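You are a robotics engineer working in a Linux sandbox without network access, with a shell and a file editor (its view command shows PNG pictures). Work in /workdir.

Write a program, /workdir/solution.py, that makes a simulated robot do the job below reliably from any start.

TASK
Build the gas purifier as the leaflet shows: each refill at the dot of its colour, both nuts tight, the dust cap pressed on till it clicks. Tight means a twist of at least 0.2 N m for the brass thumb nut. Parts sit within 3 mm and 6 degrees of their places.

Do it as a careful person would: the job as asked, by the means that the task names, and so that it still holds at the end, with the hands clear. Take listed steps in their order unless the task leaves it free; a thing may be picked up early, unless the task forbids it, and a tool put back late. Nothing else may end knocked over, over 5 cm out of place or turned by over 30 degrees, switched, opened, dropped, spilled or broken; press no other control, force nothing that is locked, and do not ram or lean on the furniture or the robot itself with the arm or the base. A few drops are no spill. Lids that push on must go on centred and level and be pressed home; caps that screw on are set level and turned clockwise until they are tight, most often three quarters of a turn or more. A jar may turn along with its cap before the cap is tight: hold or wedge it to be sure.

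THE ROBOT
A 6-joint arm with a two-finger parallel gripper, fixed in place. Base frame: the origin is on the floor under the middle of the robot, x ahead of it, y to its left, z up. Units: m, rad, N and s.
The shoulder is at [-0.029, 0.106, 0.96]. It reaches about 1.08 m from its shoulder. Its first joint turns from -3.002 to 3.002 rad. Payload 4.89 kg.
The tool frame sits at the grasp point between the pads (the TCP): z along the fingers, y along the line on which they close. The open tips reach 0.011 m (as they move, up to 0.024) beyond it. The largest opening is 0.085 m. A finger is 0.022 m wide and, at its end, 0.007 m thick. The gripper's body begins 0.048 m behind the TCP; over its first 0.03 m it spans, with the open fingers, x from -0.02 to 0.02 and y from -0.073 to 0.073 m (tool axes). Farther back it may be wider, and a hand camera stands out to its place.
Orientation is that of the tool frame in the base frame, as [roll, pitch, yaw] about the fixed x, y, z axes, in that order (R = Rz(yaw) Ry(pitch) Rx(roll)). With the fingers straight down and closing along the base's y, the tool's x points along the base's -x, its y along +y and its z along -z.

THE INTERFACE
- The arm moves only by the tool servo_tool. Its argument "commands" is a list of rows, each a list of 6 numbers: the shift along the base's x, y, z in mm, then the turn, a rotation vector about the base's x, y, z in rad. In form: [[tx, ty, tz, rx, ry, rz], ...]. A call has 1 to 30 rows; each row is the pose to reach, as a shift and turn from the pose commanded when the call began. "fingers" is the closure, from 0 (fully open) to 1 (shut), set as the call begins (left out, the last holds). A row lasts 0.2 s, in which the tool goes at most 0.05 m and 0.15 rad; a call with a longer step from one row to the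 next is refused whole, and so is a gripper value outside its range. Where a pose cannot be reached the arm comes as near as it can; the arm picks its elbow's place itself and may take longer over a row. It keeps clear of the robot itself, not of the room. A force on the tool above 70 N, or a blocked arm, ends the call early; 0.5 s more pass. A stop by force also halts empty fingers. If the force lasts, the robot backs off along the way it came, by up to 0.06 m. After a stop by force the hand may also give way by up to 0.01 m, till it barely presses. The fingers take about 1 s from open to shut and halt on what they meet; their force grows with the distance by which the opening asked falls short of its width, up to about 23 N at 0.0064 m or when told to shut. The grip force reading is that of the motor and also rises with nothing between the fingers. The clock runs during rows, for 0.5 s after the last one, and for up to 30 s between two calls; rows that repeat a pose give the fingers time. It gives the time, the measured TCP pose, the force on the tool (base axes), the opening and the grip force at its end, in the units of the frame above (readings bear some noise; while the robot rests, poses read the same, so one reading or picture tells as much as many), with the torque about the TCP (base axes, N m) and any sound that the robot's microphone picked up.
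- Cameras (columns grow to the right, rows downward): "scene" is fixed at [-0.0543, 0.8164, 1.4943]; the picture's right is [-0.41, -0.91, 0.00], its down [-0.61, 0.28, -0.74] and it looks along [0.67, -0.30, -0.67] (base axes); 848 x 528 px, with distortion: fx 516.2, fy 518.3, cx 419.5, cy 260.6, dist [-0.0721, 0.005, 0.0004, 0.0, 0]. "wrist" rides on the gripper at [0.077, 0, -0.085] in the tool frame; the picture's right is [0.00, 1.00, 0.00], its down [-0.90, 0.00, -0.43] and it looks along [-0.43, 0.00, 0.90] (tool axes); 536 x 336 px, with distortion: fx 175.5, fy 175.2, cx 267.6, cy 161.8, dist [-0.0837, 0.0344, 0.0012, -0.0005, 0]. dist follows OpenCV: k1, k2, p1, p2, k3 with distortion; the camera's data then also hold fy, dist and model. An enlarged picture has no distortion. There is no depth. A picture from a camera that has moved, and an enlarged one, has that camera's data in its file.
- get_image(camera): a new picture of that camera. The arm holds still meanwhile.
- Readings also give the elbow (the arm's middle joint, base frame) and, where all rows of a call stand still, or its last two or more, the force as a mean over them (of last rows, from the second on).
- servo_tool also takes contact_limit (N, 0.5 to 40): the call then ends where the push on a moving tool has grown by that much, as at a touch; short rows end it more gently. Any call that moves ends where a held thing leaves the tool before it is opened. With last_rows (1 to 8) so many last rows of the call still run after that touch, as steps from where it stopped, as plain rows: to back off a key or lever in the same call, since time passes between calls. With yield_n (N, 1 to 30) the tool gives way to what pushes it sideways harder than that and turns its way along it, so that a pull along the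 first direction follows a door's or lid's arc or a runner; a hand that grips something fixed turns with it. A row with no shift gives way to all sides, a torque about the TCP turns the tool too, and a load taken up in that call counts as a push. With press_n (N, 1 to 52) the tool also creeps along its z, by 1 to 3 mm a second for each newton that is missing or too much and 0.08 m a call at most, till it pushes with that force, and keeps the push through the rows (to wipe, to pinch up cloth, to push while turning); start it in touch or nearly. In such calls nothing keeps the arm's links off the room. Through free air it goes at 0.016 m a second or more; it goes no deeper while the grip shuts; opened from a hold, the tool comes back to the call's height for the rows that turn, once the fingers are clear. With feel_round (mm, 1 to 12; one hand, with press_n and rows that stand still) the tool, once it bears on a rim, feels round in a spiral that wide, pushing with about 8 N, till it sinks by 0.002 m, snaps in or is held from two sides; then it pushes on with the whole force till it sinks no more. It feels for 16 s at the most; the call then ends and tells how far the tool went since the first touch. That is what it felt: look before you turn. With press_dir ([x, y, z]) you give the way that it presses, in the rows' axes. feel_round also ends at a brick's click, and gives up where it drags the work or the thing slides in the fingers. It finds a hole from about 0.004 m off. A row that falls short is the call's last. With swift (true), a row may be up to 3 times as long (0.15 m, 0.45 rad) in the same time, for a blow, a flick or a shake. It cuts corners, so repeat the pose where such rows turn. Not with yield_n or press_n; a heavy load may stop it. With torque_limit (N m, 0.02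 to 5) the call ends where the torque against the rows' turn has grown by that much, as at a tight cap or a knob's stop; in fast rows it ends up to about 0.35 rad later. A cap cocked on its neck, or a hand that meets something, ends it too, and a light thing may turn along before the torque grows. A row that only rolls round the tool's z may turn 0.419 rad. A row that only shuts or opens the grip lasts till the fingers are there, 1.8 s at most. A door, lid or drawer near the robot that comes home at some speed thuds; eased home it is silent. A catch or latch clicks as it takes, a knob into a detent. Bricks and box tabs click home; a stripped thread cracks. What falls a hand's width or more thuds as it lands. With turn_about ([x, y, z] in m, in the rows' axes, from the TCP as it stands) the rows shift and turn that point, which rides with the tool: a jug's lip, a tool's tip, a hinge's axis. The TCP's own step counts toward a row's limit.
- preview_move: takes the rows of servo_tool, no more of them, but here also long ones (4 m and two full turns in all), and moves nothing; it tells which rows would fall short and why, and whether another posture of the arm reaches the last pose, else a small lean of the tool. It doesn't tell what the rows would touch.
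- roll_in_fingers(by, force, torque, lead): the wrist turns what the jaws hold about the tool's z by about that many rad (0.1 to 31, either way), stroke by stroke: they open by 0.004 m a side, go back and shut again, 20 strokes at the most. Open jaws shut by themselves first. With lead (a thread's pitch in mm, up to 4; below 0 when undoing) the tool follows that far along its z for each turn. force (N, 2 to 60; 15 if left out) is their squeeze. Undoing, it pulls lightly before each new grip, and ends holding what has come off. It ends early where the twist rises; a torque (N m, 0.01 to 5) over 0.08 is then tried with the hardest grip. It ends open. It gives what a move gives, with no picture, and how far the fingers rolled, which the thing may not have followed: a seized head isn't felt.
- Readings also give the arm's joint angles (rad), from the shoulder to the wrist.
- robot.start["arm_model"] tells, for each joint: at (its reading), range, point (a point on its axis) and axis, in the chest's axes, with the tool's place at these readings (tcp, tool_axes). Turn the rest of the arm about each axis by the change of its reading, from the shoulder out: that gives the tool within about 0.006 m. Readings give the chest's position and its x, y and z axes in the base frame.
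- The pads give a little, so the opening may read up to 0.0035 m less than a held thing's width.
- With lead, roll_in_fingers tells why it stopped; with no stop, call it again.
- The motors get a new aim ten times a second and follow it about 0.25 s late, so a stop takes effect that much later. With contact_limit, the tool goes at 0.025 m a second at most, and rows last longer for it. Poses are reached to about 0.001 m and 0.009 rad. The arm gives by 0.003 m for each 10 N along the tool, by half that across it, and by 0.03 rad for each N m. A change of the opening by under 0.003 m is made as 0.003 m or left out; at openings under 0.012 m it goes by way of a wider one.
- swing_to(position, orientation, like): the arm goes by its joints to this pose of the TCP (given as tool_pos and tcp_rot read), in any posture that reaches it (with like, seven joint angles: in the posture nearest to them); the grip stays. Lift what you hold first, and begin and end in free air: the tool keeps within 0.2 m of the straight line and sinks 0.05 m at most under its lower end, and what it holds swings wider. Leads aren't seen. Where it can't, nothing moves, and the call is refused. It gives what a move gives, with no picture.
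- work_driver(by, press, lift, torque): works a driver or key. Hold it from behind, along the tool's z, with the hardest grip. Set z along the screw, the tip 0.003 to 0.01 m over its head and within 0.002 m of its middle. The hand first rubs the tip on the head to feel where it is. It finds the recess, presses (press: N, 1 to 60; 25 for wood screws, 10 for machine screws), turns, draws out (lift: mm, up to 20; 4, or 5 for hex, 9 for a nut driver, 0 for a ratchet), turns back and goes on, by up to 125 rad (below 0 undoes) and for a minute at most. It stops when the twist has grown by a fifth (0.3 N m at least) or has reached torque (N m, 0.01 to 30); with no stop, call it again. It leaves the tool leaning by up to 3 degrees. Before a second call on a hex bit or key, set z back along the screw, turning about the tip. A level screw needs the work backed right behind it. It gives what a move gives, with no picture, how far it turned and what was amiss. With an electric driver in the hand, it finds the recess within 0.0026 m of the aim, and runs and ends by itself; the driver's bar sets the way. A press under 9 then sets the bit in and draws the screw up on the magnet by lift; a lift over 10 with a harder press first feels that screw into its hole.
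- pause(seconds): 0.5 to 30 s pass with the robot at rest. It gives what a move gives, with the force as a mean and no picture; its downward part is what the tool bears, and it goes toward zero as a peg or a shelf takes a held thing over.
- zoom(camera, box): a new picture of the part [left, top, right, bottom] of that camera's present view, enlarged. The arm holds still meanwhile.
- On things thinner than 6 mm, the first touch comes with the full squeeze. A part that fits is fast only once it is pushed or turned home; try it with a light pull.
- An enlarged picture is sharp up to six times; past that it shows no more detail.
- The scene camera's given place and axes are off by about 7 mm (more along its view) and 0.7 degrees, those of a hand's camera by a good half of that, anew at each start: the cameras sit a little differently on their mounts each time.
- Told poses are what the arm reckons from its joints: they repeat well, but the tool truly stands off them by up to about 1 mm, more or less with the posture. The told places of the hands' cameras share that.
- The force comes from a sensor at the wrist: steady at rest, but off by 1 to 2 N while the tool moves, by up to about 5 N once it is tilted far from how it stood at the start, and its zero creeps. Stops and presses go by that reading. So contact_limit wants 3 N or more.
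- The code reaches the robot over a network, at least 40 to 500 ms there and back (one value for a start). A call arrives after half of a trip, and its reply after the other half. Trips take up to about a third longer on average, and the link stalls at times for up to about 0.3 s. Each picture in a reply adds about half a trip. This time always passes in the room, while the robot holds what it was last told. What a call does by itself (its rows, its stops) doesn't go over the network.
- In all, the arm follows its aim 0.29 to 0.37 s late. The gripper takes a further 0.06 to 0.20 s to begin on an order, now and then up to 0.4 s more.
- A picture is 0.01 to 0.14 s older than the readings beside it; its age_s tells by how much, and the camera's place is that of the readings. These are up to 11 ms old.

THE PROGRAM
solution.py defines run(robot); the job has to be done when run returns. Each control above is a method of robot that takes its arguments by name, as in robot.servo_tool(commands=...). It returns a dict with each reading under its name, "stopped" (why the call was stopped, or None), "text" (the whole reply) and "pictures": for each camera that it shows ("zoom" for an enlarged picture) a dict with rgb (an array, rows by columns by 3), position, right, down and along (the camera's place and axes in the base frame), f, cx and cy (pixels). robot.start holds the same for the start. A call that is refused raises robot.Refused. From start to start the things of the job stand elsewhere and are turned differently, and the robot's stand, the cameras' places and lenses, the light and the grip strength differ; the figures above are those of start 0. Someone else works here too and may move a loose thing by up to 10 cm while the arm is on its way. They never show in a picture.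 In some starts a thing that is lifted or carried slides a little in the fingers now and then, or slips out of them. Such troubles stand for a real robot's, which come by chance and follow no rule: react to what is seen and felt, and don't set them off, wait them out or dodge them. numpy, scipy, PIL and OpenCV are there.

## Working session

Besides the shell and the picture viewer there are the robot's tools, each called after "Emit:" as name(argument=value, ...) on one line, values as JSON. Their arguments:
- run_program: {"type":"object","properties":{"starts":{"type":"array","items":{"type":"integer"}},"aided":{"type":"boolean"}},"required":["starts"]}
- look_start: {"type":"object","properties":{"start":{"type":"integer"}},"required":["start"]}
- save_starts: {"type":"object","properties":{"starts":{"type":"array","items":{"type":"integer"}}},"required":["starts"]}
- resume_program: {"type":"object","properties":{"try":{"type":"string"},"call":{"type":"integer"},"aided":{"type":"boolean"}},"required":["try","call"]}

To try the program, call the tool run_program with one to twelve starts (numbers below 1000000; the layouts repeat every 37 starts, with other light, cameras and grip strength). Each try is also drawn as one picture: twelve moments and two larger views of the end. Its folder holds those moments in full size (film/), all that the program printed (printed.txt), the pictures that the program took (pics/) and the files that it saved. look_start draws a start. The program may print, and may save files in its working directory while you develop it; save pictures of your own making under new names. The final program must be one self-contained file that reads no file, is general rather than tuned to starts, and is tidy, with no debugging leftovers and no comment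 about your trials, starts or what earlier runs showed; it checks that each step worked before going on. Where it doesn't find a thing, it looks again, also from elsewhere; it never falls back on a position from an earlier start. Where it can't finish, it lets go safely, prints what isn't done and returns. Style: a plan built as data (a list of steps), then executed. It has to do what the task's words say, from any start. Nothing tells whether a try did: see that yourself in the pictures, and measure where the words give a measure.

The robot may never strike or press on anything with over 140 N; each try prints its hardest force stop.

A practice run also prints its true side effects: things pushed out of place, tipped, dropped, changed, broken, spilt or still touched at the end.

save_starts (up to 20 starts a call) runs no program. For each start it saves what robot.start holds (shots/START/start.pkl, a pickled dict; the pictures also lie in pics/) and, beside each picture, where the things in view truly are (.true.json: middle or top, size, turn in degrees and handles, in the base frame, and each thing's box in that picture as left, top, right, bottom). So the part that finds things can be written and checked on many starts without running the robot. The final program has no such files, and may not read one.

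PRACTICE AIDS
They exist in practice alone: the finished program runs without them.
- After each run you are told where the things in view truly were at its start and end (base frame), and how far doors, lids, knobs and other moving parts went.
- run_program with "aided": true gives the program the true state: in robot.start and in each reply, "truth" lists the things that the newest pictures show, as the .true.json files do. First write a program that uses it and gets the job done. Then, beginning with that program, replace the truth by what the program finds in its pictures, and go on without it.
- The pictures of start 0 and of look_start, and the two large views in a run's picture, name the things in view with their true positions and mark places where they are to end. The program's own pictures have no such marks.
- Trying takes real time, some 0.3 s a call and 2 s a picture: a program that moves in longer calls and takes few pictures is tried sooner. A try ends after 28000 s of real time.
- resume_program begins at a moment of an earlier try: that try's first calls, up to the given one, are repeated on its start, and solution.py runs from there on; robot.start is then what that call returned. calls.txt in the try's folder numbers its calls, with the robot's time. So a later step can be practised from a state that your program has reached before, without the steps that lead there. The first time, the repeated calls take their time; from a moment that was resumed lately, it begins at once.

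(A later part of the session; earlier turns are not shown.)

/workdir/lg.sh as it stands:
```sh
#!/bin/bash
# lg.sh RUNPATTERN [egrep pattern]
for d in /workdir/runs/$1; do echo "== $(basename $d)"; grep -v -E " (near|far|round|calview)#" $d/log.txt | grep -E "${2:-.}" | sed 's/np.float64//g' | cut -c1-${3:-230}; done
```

Emit:
run_program(starts=[0,1,2,4], aided=true)

```text
start 0: the program ran to its end; ended at 175 s after 111 calls; force stops 0; side effects: none; picture: runs/023_start0/film.png
truly, at the start (base frame, m): purifier base middle [0.662, 0.518, 0.838], turned 160.0 degrees; red seal ring middle [0.316, 0.699, 0.768], turned -48.0 degrees; bronze frit middle [0.368, 0.745, 0.768], turned -48.0 degrees; blue moisture refill middle [0.569, 0.732, 0.794], turned -38.0 degrees; clear sleeve middle [0.893, 0.386, 0.809], turned 33.0 degrees; sleeve head middle [0.779, 0.374, 0.772], turned 81.0 degrees; red seal ring middle [0.366, 0.643, 0.768], turned -48.0 degrees; bronze frit middle [0.418, 0.689, 0.768], turned -48.0 degrees; green oxygen refill middle [0.494, 0.809, 0.794], turned -31.0 degrees; clear sleeve middle [0.989, 0.42, 0.801], turned 163.0 degrees; sleeve head middle [0.859, 0.308, 0.772], turned -45.0 degrees; red seal ring middle [0.416, 0.587, 0.768], turned -48.0 degrees; bronze frit middle [0.468, 0.634, 0.768], turned -48.0 degrees; black hydrocarbon refill middle [0.517, 0.755, 0.794], turned 144.0 degrees; clear sleeve middle [0.929, 0.48, 0.801], turned -27.0 degrees; sleeve head middle [0.912, 0.255, 0.772], turned -45.0 degrees
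truly, at the end (base frame, m): purifier base middle [0.662, 0.518, 0.838], turned 160.0 degrees; red seal ring middle [0.321, 0.691, 0.768], turned -45.0 degrees; bronze frit middle [0.372, 0.739, 0.768], turned -47.0 degrees; blue moisture refill middle [0.573, 0.731, 0.794], turned -37.0 degrees; clear sleeve middle [0.893, 0.386, 0.809], turned 33.0 degrees; sleeve head middle [0.779, 0.374, 0.772], turned 81.0 degrees; red seal ring middle [0.373, 0.635, 0.768], turned -47.0 degrees; bronze frit middle [0.423, 0.684, 0.768], turned -47.0 degrees; green oxygen refill middle [0.496, 0.805, 0.794], turned -29.0 degrees; clear sleeve middle [0.989, 0.42, 0.801], turned 163.0 degrees; sleeve head middle [0.859, 0.308, 0.772], turned -45.0 degrees; red seal ring middle [0.428, 0.578, 0.769], turned -50.0 degrees; bronze frit middle [0.474, 0.629, 0.768], turned -47.0 degrees; black hydrocarbon refill middle [0.52, 0.752, 0.794], turned 145.0 degrees; clear sleeve middle [0.929, 0.48, 0.801], turned -27.0 degrees; sleeve head middle [0.912, 0.255, 0.772], turned -45.0 degrees

start 1: the program ran to its end; ended at 189 s after 112 calls; force stops 0; side effects: none; picture: runs/023_start1/film.png
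truly, at the start (base frame, m): purifier base middle [0.61, 0.444, 0.838], turned 62.0 degrees; red seal ring middle [0.29, 0.66, 0.768], turned -46.0 degrees; bronze frit middle [0.34, 0.709, 0.768], turned -46.0 degrees; blue moisture refill middle [0.527, 0.649, 0.794], turned 17.0 degrees; clear sleeve middle [0.781, 0.565, 0.801], turned -138.0 degrees; sleeve head middle [0.771, 0.325, 0.772], turned -45.0 degrees; red seal ring middle [0.342, 0.606, 0.768], turned -46.0 degrees; bronze frit middle [0.393, 0.655, 0.768], turned -46.0 degrees; green oxygen refill middle [0.463, 0.77, 0.794], turned 170.0 degrees; clear sleeve middle [0.964, 0.375, 0.801], turned -93.0 degrees; sleeve head middle [0.824, 0.272, 0.772], turned -45.0 degrees; red seal ring middle [0.395, 0.552, 0.768], turned -46.0 degrees; bronze frit middle [0.445, 0.601, 0.768], turned -46.0 degrees; black hydrocarbon refill middle [0.48, 0.711, 0.794], turned -70.0 degrees; clear sleeve middle [0.919, 0.302, 0.809], turned 71.0 degrees; sleeve head middle [0.877, 0.219, 0.772], turned -45.0 degrees
truly, at the end (base frame, m): purifier base middle [0.61, 0.444, 0.838], turned 62.0 degrees; red seal ring middle [0.29, 0.66, 0.768], turned -45.0 degrees; bronze frit middle [0.34, 0.709, 0.768], turned -46.0 degrees; blue moisture refill middle [0.527, 0.649, 0.794], turned 17.0 degrees; clear sleeve middle [0.781, 0.565, 0.801], turned -138.0 degrees; sleeve head middle [0.771, 0.325, 0.772], turned -45.0 degrees; red seal ring middle [0.342, 0.607, 0.768], turned -47.0 degrees; bronze frit middle [0.393, 0.655, 0.768], turned -46.0 degrees; green oxygen refill middle [0.463, 0.77, 0.794], turned 170.0 degrees; clear sleeve middle [0.964, 0.375, 0.801], turned -93.0 degrees; sleeve head middle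 [0.824, 0.272, 0.772], turned -45.0 degrees; red seal ring middle [0.394, 0.552, 0.768], turned -45.0 degrees; bronze frit middle [0.445, 0.601, 0.768], turned -46.0 degrees; black hydrocarbon refill middle [0.48, 0.711, 0.794], turned -70.0 degrees; clear sleeve middle [0.919, 0.302, 0.809], turned 71.0 degrees; sleeve head middle [0.877, 0.219, 0.772], turned -45.0 degrees

start 2: the program ran to its end; ended at 180 s after 111 calls; force stops 0; side effects: none; picture: runs/023_start2/film.png
truly, at the start (base frame, m): purifier base middle [0.656, 0.51, 0.838], turned -65.0 degrees; red seal ring middle [0.331, 0.699, 0.768], turned -45.0 degrees; bronze frit middle [0.38, 0.749, 0.768], turned -45.0 degrees; blue moisture refill middle [0.55, 0.706, 0.794], turned -45.0 degrees; clear sleeve middle [0.98, 0.431, 0.801], turned -121.0 degrees; sleeve head middle [0.802, 0.398, 0.772], turned -118.0 degrees; red seal ring middle [0.384, 0.646, 0.768], turned -45.0 degrees; bronze frit middle [0.433, 0.695, 0.768], turned -45.0 degrees; green oxygen refill middle [0.468, 0.822, 0.794], turned -36.0 degrees; clear sleeve middle [0.806, 0.541, 0.801], turned 76.0 degrees; sleeve head middle [0.859, 0.308, 0.772], turned -45.0 degrees; red seal ring middle [0.437, 0.593, 0.768], turned -45.0 degrees; bronze frit middle [0.486, 0.642, 0.768], turned -45.0 degrees; black hydrocarbon refill middle [0.509, 0.778, 0.794], turned 168.0 degrees; clear sleeve middle [0.936, 0.32, 0.809], turned -101.0 degrees; sleeve head middle [0.912, 0.255, 0.772], turned -45.0 degrees
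truly, at the end (base frame, m): purifier base middle [0.656, 0.51, 0.838], turned -65.0 degrees; red seal ring middle [0.331, 0.699, 0.768], turned -44.0 degrees; bronze frit middle [0.38, 0.748, 0.768], turned -45.0 degrees; blue moisture refill middle [0.55, 0.706, 0.794], turned -45.0 degrees; clear sleeve middle [0.98, 0.431, 0.801], turned -121.0 degrees; sleeve head middle [0.802, 0.398, 0.772], turned -118.0 degrees; red seal ring middle [0.384, 0.646, 0.768], turned -45.0 degrees; bronze frit middle [0.433, 0.695, 0.768], turned -45.0 degrees; green oxygen refill middle [0.468, 0.822, 0.794], turned -36.0 degrees; clear sleeve middle [0.806, 0.541, 0.801], turned 76.0 degrees; red seal ring middle [0.437, 0.594, 0.768], turned -47.0 degrees; bronze frit middle [0.486, 0.642, 0.768], turned -45.0 degrees; black hydrocarbon refill middle [0.509, 0.778, 0.794], turned 168.0 degrees; clear sleeve middle [0.936, 0.32, 0.809], turned -101.0 degrees; teal clamp bar middle [0.754, 0.206, 0.767], turned -58.0 degrees; yellow dust cap middle [0.672, 0.408, 0.791], turned -13.0 degrees

start 4: the program ran to its end; ended at 186 s after 111 calls; force stops 0; side effects: none; picture: runs/023_start4/film.png
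truly, at the start (base frame, m): purifier base middle [0.52, 0.537, 0.838], turned 68.0 degrees; red seal ring middle [0.214, 0.728, 0.768], turned -47.0 degrees; bronze frit middle [0.265, 0.776, 0.768], turned -47.0 degrees; blue moisture refill middle [0.472, 0.739, 0.794], turned 176.0 degrees; clear sleeve middle [0.735, 0.592, 0.801], turned 8.0 degrees; sleeve head middle [0.7, 0.396, 0.772], turned -45.0 degrees; red seal ring middle [0.266, 0.673, 0.768], turned -47.0 degrees; bronze frit middle [0.316, 0.722, 0.768], turned -47.0 degrees; green oxygen refill middle [0.29, 0.946, 0.786], turned 86.0 degrees; clear sleeve middle [0.902, 0.39, 0.801], turned 156.0 degrees; sleeve head middle [0.753, 0.343, 0.772], turned -45.0 degrees; red seal ring middle [0.317, 0.619, 0.768], turned -47.0 degrees; bronze frit middle [0.368, 0.667, 0.768], turned -47.0 degrees; black hydrocarbon refill middle [0.426, 0.813, 0.794], turned 161.0 degrees; clear sleeve middle [0.749, 0.481, 0.809], turned 126.0 degrees; sleeve head middle [0.806, 0.29, 0.772], turned -45.0 degrees
truly, at the end (base frame, m): purifier base middle [0.519, 0.537, 0.838], turned 69.0 degrees; red seal ring middle [0.199, 0.735, 0.769], turned -56.0 degrees; bronze frit middle [0.255, 0.78, 0.768], turned -48.0 degrees; blue moisture refill middle [0.462, 0.738, 0.794], turned 175.0 degrees; clear sleeve middle [0.735, 0.592, 0.801], turned 8.0 degrees; sleeve head middle [0.7, 0.396, 0.772], turned -45.0 degrees; red seal ring middle [0.253, 0.678, 0.768], turned -49.0 degrees; bronze frit middle [0.305, 0.724, 0.768], turned -48.0 degrees; green oxygen refill middle [0.29, 0.946, 0.786], turned 86.0 degrees; clear sleeve middle [0.902, 0.39, 0.801], turned 156.0 degrees; sleeve head middle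 [0.753, 0.343, 0.772], turned -45.0 degrees; red seal ring middle [0.303, 0.622, 0.768], turned -48.0 degrees; bronze frit middle [0.356, 0.669, 0.768], turned -48.0 degrees; black hydrocarbon refill middle [0.417, 0.814, 0.794], turned 160.0 degrees; clear sleeve middle [0.749, 0.481, 0.809], turned 126.0 degrees; sleeve head middle [0.806, 0.29, 0.772], turned -45.0 degrees
```

```bash
cd /workdir && wc -l src/*.py
```

```text
  190 src/10_geometry.py
  150 src/20_things.py
  162 src/30_arm.py
  122 src/40_views.py
  118 src/45_fitting.py
  182 src/50_planning.py
   99 src/55_depth.py
   34 src/60_finding.py
  151 src/62_search.py
  162 src/65_scout.py
  144 src/70_builder.py
   18 src/80_plan.py
   66 src/dev_aided.py
   39 src/dev_collect.py
   21 src/dev_log.py
   15 src/dev_run.py
   37 src/dev_survey.py
   45 src/explore_lib.py
 1755 total
```

```bash
cd /workdir && ./lg.sh '023_start0' 'STEP|TROUBLE|pinch|raise|grip|down|part|press|heard|check' 200 | tail -70
```

```text
== 023_start0
  47.3 STEP dust cap on the port
  91.2 part#24 1.00 0.99 [-0.35 -0.37 0.15] 7.22
  94.0 down None [-0.26 0.32 -0.27]
  95.3 grip 14.80 22.70 [0.60 1.10 -0.10]
 111.1 heard heard: snap
 111.1 press [0.75 0.38 0.28]
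 114.3 check#29 0.93 0.56 [0.22 -0.02 -0.05]
 114.3 STEP seal ring at the blue dot
 128.2 part#33 0.76 1.00 [-0.19 -0.04 -0.16] 14.46
 130.6 down None [-0.29 -0.12 0.52]
 131.7 pinch 39.80 4.30 [0.50 0.10 0.40]
 132.8 raise [0.08 0.24 5.08] 37.10 0.00 [0.30 0.10 -0.30]
 134.3 grip 0.00 17.20 [0.90 0.20 -0.20]
 134.3 TROUBLE the fingers did not close on the part
 137.1 STEP seal ring at the green dot
 145.8 part#37 0.75 1.00 [-0.04 -0.19 -0.44] 14.43
 148.2 down None [0.07 -0.40 -0.11]
 150.1 pinch 39.80 6.40 [0.60 0.50 0.50]
 151.1 raise [0.06 0.10 4.51] 36.30 0.10 [0.10 1.30 0.30]
 152.6 grip 9.40 22.50 [-3.00 3.40 4.80]
 152.6 TROUBLE the fingers did not close on the part
 156.3 STEP seal ring at the black dot
 165.2 part#41 0.82 1.00 [-0.12 -0.38 -0.12] 14.56
 167.6 down None [0.14 0.21 0.82]
 169.3 pinch 39.80 6.20 [1.10 0.60 1.00]
 170.3 raise [-0.33 -0.60 5.08] 36.30 0.20 [0.90 0.70 0.00]
 171.8 grip 0.00 15.50 [0.60 0.20 0.20]
 171.8 TROUBLE the fingers did not close on the part
```

```bash
cd /workdir && cat src/10_geometry.py src/20_things.py src/30_arm.py
```

```text
"""Builds the gas purifier in the order of its leaflet.

The job is a list of steps (PLAN). For each step the part is found with the cameras, gripped,
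measured in the fingers, set in place by sight and touch, and checked there.
"""
from dataclasses import dataclass, field
from functools import cached_property, lru_cache

import cv2
import numpy as np
from scipy import ndimage
from scipy.spatial import KDTree
from scipy.spatial.transform import Rotation

MM = 0.001
DEG = np.pi / 180
X, Y, Z = np.eye(3)


class Trouble(Exception):
    """An action did not go as it should."""


# ---------------------------------------------------------------------------------------------
# Geometry
# ---------------------------------------------------------------------------------------------

def norm(v):
    return np.sqrt((v * v).sum(-1))


def unit(v):
    return v / (norm(v)[..., None] + 1e-12)


def wrap(angle):
    return (angle + np.pi) % (2 * np.pi) - np.pi


def heading(angle):
    return np.array([np.cos(angle), np.sin(angle), 0.0])


def bearing(v):
    return np.arctan2(v[1], v[0])


def angle_between(a, b):
    return np.arctan2(norm(np.cross(a, b)), a @ b)


def turn(vector):
    return cv2.Rodrigues(np.asarray(vector, float))[0]


def turn_vector(matrix):
    return Rotation.from_matrix(matrix).as_rotvec()


def swing(a, b):
    """The least turn that takes the direction a to b."""
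    axis = np.cross(a, b)
    if norm(axis) < 1e-9:
        axis = np.cross(a, X if abs(a[0]) < 0.9 else Y)
    return turn(unit(axis) * angle_between(a, b))


def frame(origin=(0, 0, 0), axes=np.eye(3)):
    pose = np.eye(4)
    pose[:3, :3], pose[:3, 3] = axes, origin
    return pose


def axes_from(x, z):
    x = unit(x - z * (x @ z))
    return np.stack([x, np.cross(z, x), z], 1)


def inverse(pose):
    return frame(-pose[:3, 3] @ pose[:3, :3], pose[:3, :3].T)


def apply(pose, points):
    return np.asarray(points) @ pose[:3, :3].T + pose[:3, 3]


def shifted(pose, by):
    return frame(pose[:3, 3] + by, pose[:3, :3])


def turned(pose, rotation, about):
    return frame(about + rotation @ (pose[:3, 3] - about), rotation @ pose[:3, :3])


def circle(centre, radius, count=None):
    """Points and tangents of a circle about the z axis."""
    angle = np.linspace(0, 2 * np.pi, count or int(np.clip(radius / (0.3 * MM), 16, 60)), False)
    cos, sin = np.cos(angle), np.sin(angle)
    return centre + radius * np.stack([cos, sin, 0 * cos], 1), np.stack([-sin, cos, 0 * cos], 1)


def line(start, end):
    """Points and tangents of a straight line."""
    count = int(np.clip(norm(end - start) / (2 * MM), 2, 40))
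    points = start + ((np.arange(count) + 0.5) / count)[:, None] * (end - start)
    return points, np.tile(unit(end - start), (count, 1))


def slab(start, step, half):
    """Where the rays start + t * step enter and leave the range from -half to half."""
    step = np.where(np.abs(step) < 1e-9, 1e-9, step)
    a, b = (-half - start) / step, (half - start) / step
    return np.minimum(a, b), np.maximum(a, b)


class Box:
    """A box, given by its ranges in mm, turned about its middle."""

    def __init__(self, x, y, z, rotation=(0, 0, 0)):
        ranges = np.array([x, y, z]) * MM
        self.pose = frame(ranges.mean(1), turn(rotation))
        self.half = np.abs(ranges[:, 1] - ranges[:, 0]) / 2
        self.back = inverse(self.pose)
        self.corners = apply(self.pose, (np.indices((2, 2, 2)).reshape(3, 8).T * 2 - 1) * self.half)

    def distance(self, points):
        out = np.abs(apply(self.back, points)) - self.half
        return norm(np.maximum(out, 0)) + np.minimum(out.max(-1), 0)

    def blocks(self, points, eye, margin):
        start = apply(self.back, points)
        enter, leave = slab(start, apply(self.back, eye) - start, self.half + margin)
        return np.minimum(leave.min(-1), 1) > np.maximum(enter.max(-1), 0)

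    def edges(self, eye):
        return [line(self.corners[a], self.corners[a | bit])
                for a in range(8) for bit in (1, 2, 4) if not a & bit]

    def skin(self, spacing):
        grids = [np.linspace(-h, h, int(np.ceil(2 * h / spacing)) + 1) for h in self.half]
        points = np.stack(np.meshgrid(*grids), -1).reshape(-1, 3)
        return apply(self.pose, points[np.isclose(np.abs(points), self.half).any(1)])


class Tube:
    """An upright cylinder, with a bore or without; sizes in mm."""

    def __init__(self, radius, z, at=(0, 0), bore=0):
        self.radius, self.bore = radius * MM, bore * MM
        self.middle = np.array([*at, (z[0] + z[1]) / 2]) * MM
        self.half = (z[1] - z[0]) / 2 * MM
        self.corners = np.concatenate([circle(self.middle + s * self.half * Z, self.radius, 16)[0]
                                       for s in (-1, 1)])

    def distance(self, points):
        local = points - self.middle
        out = np.stack([norm(local[..., :2]) - self.radius, np.abs(local[..., 2]) - self.half], -1)
        return norm(np.maximum(out, 0)) + np.minimum(out.max(-1), 0)

    def blocks(self, points, eye, margin):
        start, step = points - self.middle, eye - points
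        speed = (step[:, :2] ** 2).sum(1) + 1e-12
        nearest = -(start[:, :2] * step[:, :2]).sum(1) / speed
        miss = norm(start[:, :2] + nearest[:, None] * step[:, :2])

        def within(radius):
            width = np.sqrt(np.maximum(radius ** 2 - miss ** 2, 0) / speed)
            return nearest - width, nearest + width

        enter, leave = slab(start[:, 2], step[:, 2], self.half + margin)
        near, far = within(self.radius + margin)
        enter, leave = np.maximum(np.maximum(enter, near), 0), np.minimum(np.minimum(leave, far), 1)
        near, far = within(max(self.bore - margin, 0) if self.bore else 0)
        return (leave > enter) & ((enter < near) | (leave > far))

    def edges(self, eye):
        ends = [self.middle - self.half * Z, self.middle + self.half * Z]
        found = [circle(end, r) for end in ends for r in (self.radius, self.bore) if r]
        level = (eye - self.middle) * [1, 1, 0]
        if norm(level) > 1.05 * self.radius:
            for side in (-1, 1):
                angle = bearing(level) + side * np.arccos(self.radius / norm(level))
                found.append(line(*(end + self.radius * heading(angle) for end in ends)))
        return found

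    def skin(self, spacing):
        heights = np.linspace(-self.half, self.half, int(np.ceil(2 * self.half / spacing)) + 1)
        count = int(2 * np.pi * self.radius / spacing) + 6
        return np.concatenate([circle(self.middle + z * Z, self.radius, count)[0] for z in heights])



# ---------------------------------------------------------------------------------------------
# The things on the bench
# ---------------------------------------------------------------------------------------------

def ramp(value, low, high):
    return np.clip((value - low) / (high - low), 0, 1)


def hue(angle, spread, weakest, strongest=9):
    """A rule that rates a pixel by the angle and the strength of its redness and blueness."""
    def rule(light, red, blue):
        off, strength = np.abs(wrap(np.arctan2(blue, red) - angle * DEG)) / DEG, np.hypot(red, blue)
        return (ramp(off, 1.3 * spread, 0.7 * spread) * ramp(strength, 0.7 * weakest, 1.3 * weakest)
                * ramp(strength, 1.15 * strongest, 0.85 * strongest))
    return rule


BLUE, GREEN, TEAL, RED = hue(122, 22, 0.35), hue(215, 20, 0.33), hue(170, 18, 0.35), hue(-6, 18, 0.35)
BRONZE, BRASS, YELLOW = hue(-45, 28, 0.09, 0.42), hue(-70, 16, 0.36, 0.92), hue(-82, 12, 0.82)


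def black_tint(light, red, blue):
    return ramp(light, -0.8, -1.15) * ramp(np.hypot(red, blue - 0.07), 0.25, 0.12)


def glass_tint(light, red, blue):
    return ramp(-red - 0.55 * blue, 0.025, 0.075) * ramp(np.hypot(red, blue), 0.3, 0.2)


def steel_tint(light, red, blue):
    return ramp(light, -0.8, -0.4) * ramp(blue, 0.015, 0.045) * ramp(np.hypot(red, blue), 0.2, 0.13)




@dataclass(frozen=True)
class Hold:
    """How a part is gripped from above, in mm and degrees."""
    width: float
    pinch: float            # the height on its axis that lies between the pads
    bite: float             # how far the fingertips reach past that
    tilt: float             # how far the hand may lean


@dataclass(eq=False)
class Kind:
    """A sort of thing. Its frame has the origin under its middle and z upward, as it is built in."""
    name: str
    solids: list
    hold: Hold = None
    tint: object = None
    body: tuple = None      # radius and range of the cylinder that bears the tint, in mm
    skirt: float = 0        # how far the thing goes on below that cylinder, in mm
    drawn: list = None
    marks: list = ()
    channels: np.ndarray = field(default_factory=lambda: np.eye(3) / np.sqrt(3))
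    clear: bool = False
    either_end: bool = False
    round: bool = True
    squashed: "Kind" = None     # what a soft thing looks like in the shut fingers

    @cached_property
    def corners(self):
        return np.concatenate([solid.corners for solid in self.solids])

    @cached_property
    def middle(self):
        return (self.corners.min(0) + self.corners.max(0)) / 2

    @cached_property
    def extent(self):
        return norm(self.corners - self.middle).max()

    @cached_property
    def height(self):
        return self.corners[:, 2].max()

    @cached_property
    def axis(self):
        return Z if self.round else X

    @cached_property
    def centre(self):
        """The middle of the tinted body."""
        return self.middle + (np.mean(self.body[1:]) * MM - self.middle @ self.axis) * self.axis

    @cached_property
    def skin(self):
        return np.concatenate([solid.skin(5 * MM) for solid in self.solids])

    def distance(self, points):
        return np.min([solid.distance(points) for solid in self.solids], 0)

    def edges(self, eye):
        solids = self.solids if self.drawn is None else self.drawn
        return [edge for solid in solids for edge in solid.edges(eye)] + list(self.marks)


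@dataclass(eq=False)
class Thing:
    kind: Kind
    pose: np.ndarray
    built_in: bool = False

    @property
    def middle(self):
        return apply(self.pose, self.kind.middle)

    @property
    def corners(self):
        return apply(self.pose, self.kind.corners)

    def near_line(self, other, eye):
        ray = unit(other.middle - eye)
        return norm(np.cross(self.middle - eye, ray)) < self.kind.extent + other.kind.extent


def rim(x, y, z, radius):
    return circle(np.array([x, y, z]) * MM, radius * MM, 40)


PLATE, BOSS_TOP, SPIGOT_TOP, STUD_TOP = 26, 40, 61, 175
COLUMNS, ROW, PORT = (-60, 0, 60), 34, (92, 2)
DOTS = np.array([(x, 0, PLATE) for x in COLUMNS]) * MM
POSTS = [solid for x in (-108, 108)
         for solid in (Tube(6, (PLATE, 146), (x, ROW)), Tube(3, (146, STUD_TOP), (x, ROW)))]
BOSSES = [solid for x in COLUMNS for solid in (Tube(13.7, (PLATE, BOSS_TOP - 2), (x, ROW)),
                                               Tube(4, (BOSS_TOP - 2, SPIGOT_TOP), (x, ROW)))]
BASE = Kind("base", [Box((-124, 124), (-12, 74), (0, PLATE)), Tube(6, (PLATE, 42), PORT),
                     Box((-141, -124), (24, 38), (5, 19)), *POSTS, *BOSSES],
            drawn=[], marks=[rim(x, 0, PLATE, 6.75) for x in COLUMNS], round=False)

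CAP = Kind("dust cap", [Tube(7.5, (0, 15))], Hold(15, 10, 5, 15), YELLOW, (7.5, 0, 16))
OVAL = Kind("squashed ring", [Tube(20, (0, 4.5), bore=14.5)], Hold(19, 2.5, 2.5, 0), drawn=[],
            marks=[tuple(part * [1, 0.48, 1] for part in rim(0, 0, 5, radius)) for radius in (20, 14.5)])
RING = Kind("seal ring", [Tube(20, (0, 5), bore=14.5)], Hold(40, 2.5, 1, 0), RED, (20, 0, 5),
            either_end=True, squashed=OVAL)
FRIT = Kind("frit", [Tube(12, (0, 9), bore=4.6)], Hold(24, 5, 3.5, 5), BRONZE, (12, 0, 9), either_end=True)
REFILLS = [Kind(f"{colour} refill", [Tube(12, (0, 14)), Tube(12, (14, 71))], Hold(24, 60, 10, 15), tint, (12, 14, 72), 14)
           for colour, tint in (("blue", BLUE), ("green", GREEN), ("black", black_tint))]
SLEEVE = Kind("sleeve", [Tube(18, (0, 103), bore=15)], Hold(36, 91, 10, 15), glass_tint, (18, 0, 103),
              channels=np.array([(0.4, 0.4, 0.4), (-2.2, 3.4, -1.2)]).T, clear=True, either_end=True)
HEAD = Kind("sleeve head", [Tube(14, (0, 8)), Tube(18, (8, 20)), Tube(3, (20, 27))], Hold(36, 14, 4, 5),
            steel_tint, (18, 8, 20), 3, drawn=[Tube(18, (8, 20))])
BAR = Kind("clamp bar", [Box((-122, 122), (-15, 15), (0, 12))], Hold(30, 6, 4, 0), TEAL, (15, -122, 122),
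           marks=[rim(x, 0, 12, 3.5 if abs(x) > 100 else 5) for x in (-108, *COLUMNS, 108)], round=False)
NUT = Kind("thumb nut", [Tube(6, (0, 4)), Tube(14, (4, 14), bore=3.3)], Hold(28, 9, 4, 0), BRASS, (14, 4, 14),
           drawn=[Tube(14, (4, 14), bore=3.3)])

# ---------------------------------------------------------------------------------------------
# The arm and the hand
# ---------------------------------------------------------------------------------------------

FULL_OPENING = 85 * MM
ROW_SHIFT, ROW_TURN, ROW_ROLL = 48 * MM, 0.145, 0.4
LINK_RADIUS = 48 * MM
FINGERS_AND_PALM = 11


def fingertip(opening):
    """How far the fingertips reach beyond the TCP."""
    return np.sqrt((57.15 * MM) ** 2 - (opening / 2 - 5.2 * MM) ** 2) - 32.4 * MM


def link(start, end, half_width):
    """A finger's link between two (y, z) points, in mm."""
    start, end = np.array(start), np.array(end)
    (y, z), half = (start + end) / 2, norm(end - start) / 2 + 4
    return Box((-half_width, half_width), (y - half, y + half), (z - 6, z + 6),
               bearing(end - start) * X)


@lru_cache(None)
def hand_solids(opening_mm):
    """The hand in the tool frame: fingers and palm first, then the body and the camera."""
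    half, tip = opening_mm / 2, fingertip(opening_mm * MM) / MM
    knuckle_y, knuckle_z = (np.interp(opening_mm, (0, 38, 85), v)
                            for v in ((57, 62, 63.5), (-65, -75, -89)))
    solids = []
    for s in (-1, 1):
        solids += [Box((-11, 11), (s * half, s * (half + 7)), (tip - 38, tip)),
                   Box((-8, 8), (s * (half + 7), s * (half + 13.5)), (tip - 45, tip - 6)),
                   link((s * (half + 7.5), tip - 44), (s * (half + 26), tip - 50), 14),
                   link((s * (half + 26), tip - 50), (s * knuckle_y, knuckle_z), 14),
                   link((s * 12.7, -79), (s * (half + 7.5), tip - 44), 19)]
    return solids + [Box((-15, 15), (-42, 42), (-103, -50)),
                     Tube(38, (-190, -103)),
                     Box((-55, -31), (-15, 15), (-123, -85)),
                     Box((34, 74), (-6, 6), (-121, -110), -25 * DEG * Y),
                     Box((68, 94), (-14, 14), (-114, -87), -25 * DEG * Y)]


@lru_cache(None)
def hand_corners(opening_mm):
    return np.concatenate([solid.corners for solid in hand_solids(opening_mm)])


class Linkage:
    """The arm's inverse kinematics, in the elbow-up posture in which it starts."""

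    def __init__(self, start):
        model = start["arm_model"]
        point, across = np.array(model["point"]), np.array(model["axis"][1])

        def gap(a, b):
            return norm(np.cross(b - a, across))

        self.root = point[0] + start["chest position"]
        self.upper, self.fore = gap(point[1], point[3]), gap(point[3], point[4])
        self.offset, self.wrist = (point[5] - point[0]) @ across, abs((point[6] - point[5]) @ model["axis"][5])
        self.hand = abs((model["tcp"] - point[5]) @ model["axis"][6])
        self.roll_limit = model["range"][6][1] - 0.1

    def solve(self, tool):
        """(first joint, last joint, points along the arm), or None where the pose is out of reach."""
        x, z = tool[:3, 0], tool[:3, 2]
        centre = tool[:3, 3] - self.hand * z - self.root
        if norm(centre[:2]) < 0.27:
            return None
        first = bearing(centre) - np.arcsin(self.offset / norm(centre[:2]))
        out, across = heading(first), heading(first + np.pi / 2)
        if abs(z @ across) > 0.9:
            return None
        pivot = unit(np.cross(z, across))
        wrist = centre - self.wrist * pivot - self.offset * across
        span = norm(wrist)
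        last = np.arctan2(-x @ np.cross(z, pivot), -x @ pivot)
        if not 0.25 < span < self.upper + self.fore - 12 * MM or abs(last) > self.roll_limit:
            return None
        lean = np.arctan2(wrist @ out, wrist[2]) - np.arccos(
            (self.upper ** 2 + span ** 2 - self.fore ** 2) / (2 * self.upper * span))
        elbow = self.upper * (np.sin(lean) * out + np.cos(lean) * Z)
        knee = wrist + self.offset * across
        bones = [(elbow, wrist), (wrist - 0.02 * across, knee), (knee - 0.02 * pivot, centre),
                 (centre - 0.02 * z, centre + 0.03 * z)]
        points = [np.linspace(a, b, int(norm(b - a) / 0.025) + 2) for a, b in bones]
        return first, last, np.concatenate(points) + self.root

    def blend(self, start, end):
        """The straight way between two poses, as a function; the wrist keeps within its range."""
        leans = [swing(-Z, pose[:3, 2]) for pose in (start, end)]
        spins = [bearing(lean.T @ pose[:3, 0]) for lean, pose in zip(leans, (start, end))]
        spin = wrap(spins[1] - spins[0])
        a, b = self.solve(start), self.solve(end)
        if a and b:
            spin += 2 * np.pi * np.round((b[0] - a[0] - b[1] + a[1] - spin) / (2 * np.pi))
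        lean_a, lean_b = (turn_vector(lean) for lean in leans)

        def at(s):
            axes = turn(lean_a + s * (lean_b - lean_a)) @ axes_from(heading(spins[0] + s * spin), -Z)
            return frame(start[:3, 3] + s * (end[:3, 3] - start[:3, 3]), axes)

        return at, norm(end[:3, 3] - start[:3, 3]), np.hypot(spin, norm(lean_b - lean_a)) * 1.05

    def rows(self, way, shift=ROW_SHIFT, rotation=ROW_TURN):
        """Poses along a list of waypoints, a row's length apart at most."""
        poses = []
        for start, end in zip(way, way[1:]):
            at, length, angle = self.blend(start, end)
            count = int(np.ceil(max(length / shift, angle / rotation) - 1e-6))
            poses += [at(k / count) for k in range(1, count + 1)]
        return poses or way[-1:]


class Arm:
    """Moves the robot and keeps its latest readings."""

    def __init__(self, robot):
        self.robot = robot
        self.linkage = Linkage(robot.start)
        self.sounds = []
        self.read(robot.start)

    def read(self, reply):
        self.reply = reply
        self.tool = frame(reply["tool_pos"], Rotation.from_euler("xyz", reply["tcp_rot"]).as_matrix())
        self.opening = reply["opening"]
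        self.force, self.torque = np.array(reply["contact_force"]), np.array(reply["torque"])
        self.sounds += [text for text in reply["text"].splitlines() if text.startswith("heard")]
        if "heard" in reply["text"]: log("heard", self.sounds[-1])
        return reply["stopped"]

    def run_rows(self, poses, opening=None, **options):
        """Goes through the poses; returns why it stopped early, or None."""
        if opening is not None:
            options["fingers"] = float(np.clip(1 - opening / FULL_OPENING, 0, 1))
        origin = self.tool
        for first in range(0, len(poses), 30):
            batch = poses[first:first + 30]
            commands = [[*((pose - origin)[:3, 3] / MM).tolist(),
                         *turn_vector(pose[:3, :3] @ origin[:3, :3].T).tolist()] for pose in batch]
            stopped = self.read(self.robot.servo_tool(commands=commands, **options))
            if stopped:
                return stopped
            origin = batch[-1]
        return None

    def move(self, *way, shift=ROW_SHIFT, rest=1, **options):
        poses = self.linkage.rows([self.tool, *way], shift)
        return self.run_rows(poses + poses[-1:] * rest, **options)

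    def roll(self, angle, step=ROW_ROLL, **options):
        """Turns the hand about its own axis."""
        count = int(np.ceil(abs(angle) / step))
        poses = [self.tool @ frame(axes=turn(angle * k / count * Z)) for k in range(1, count + 1)]
        return self.run_rows(poses + poses[-1:], **options)

    def set_fingers(self, opening):
        return self.run_rows([self.tool], opening)
```

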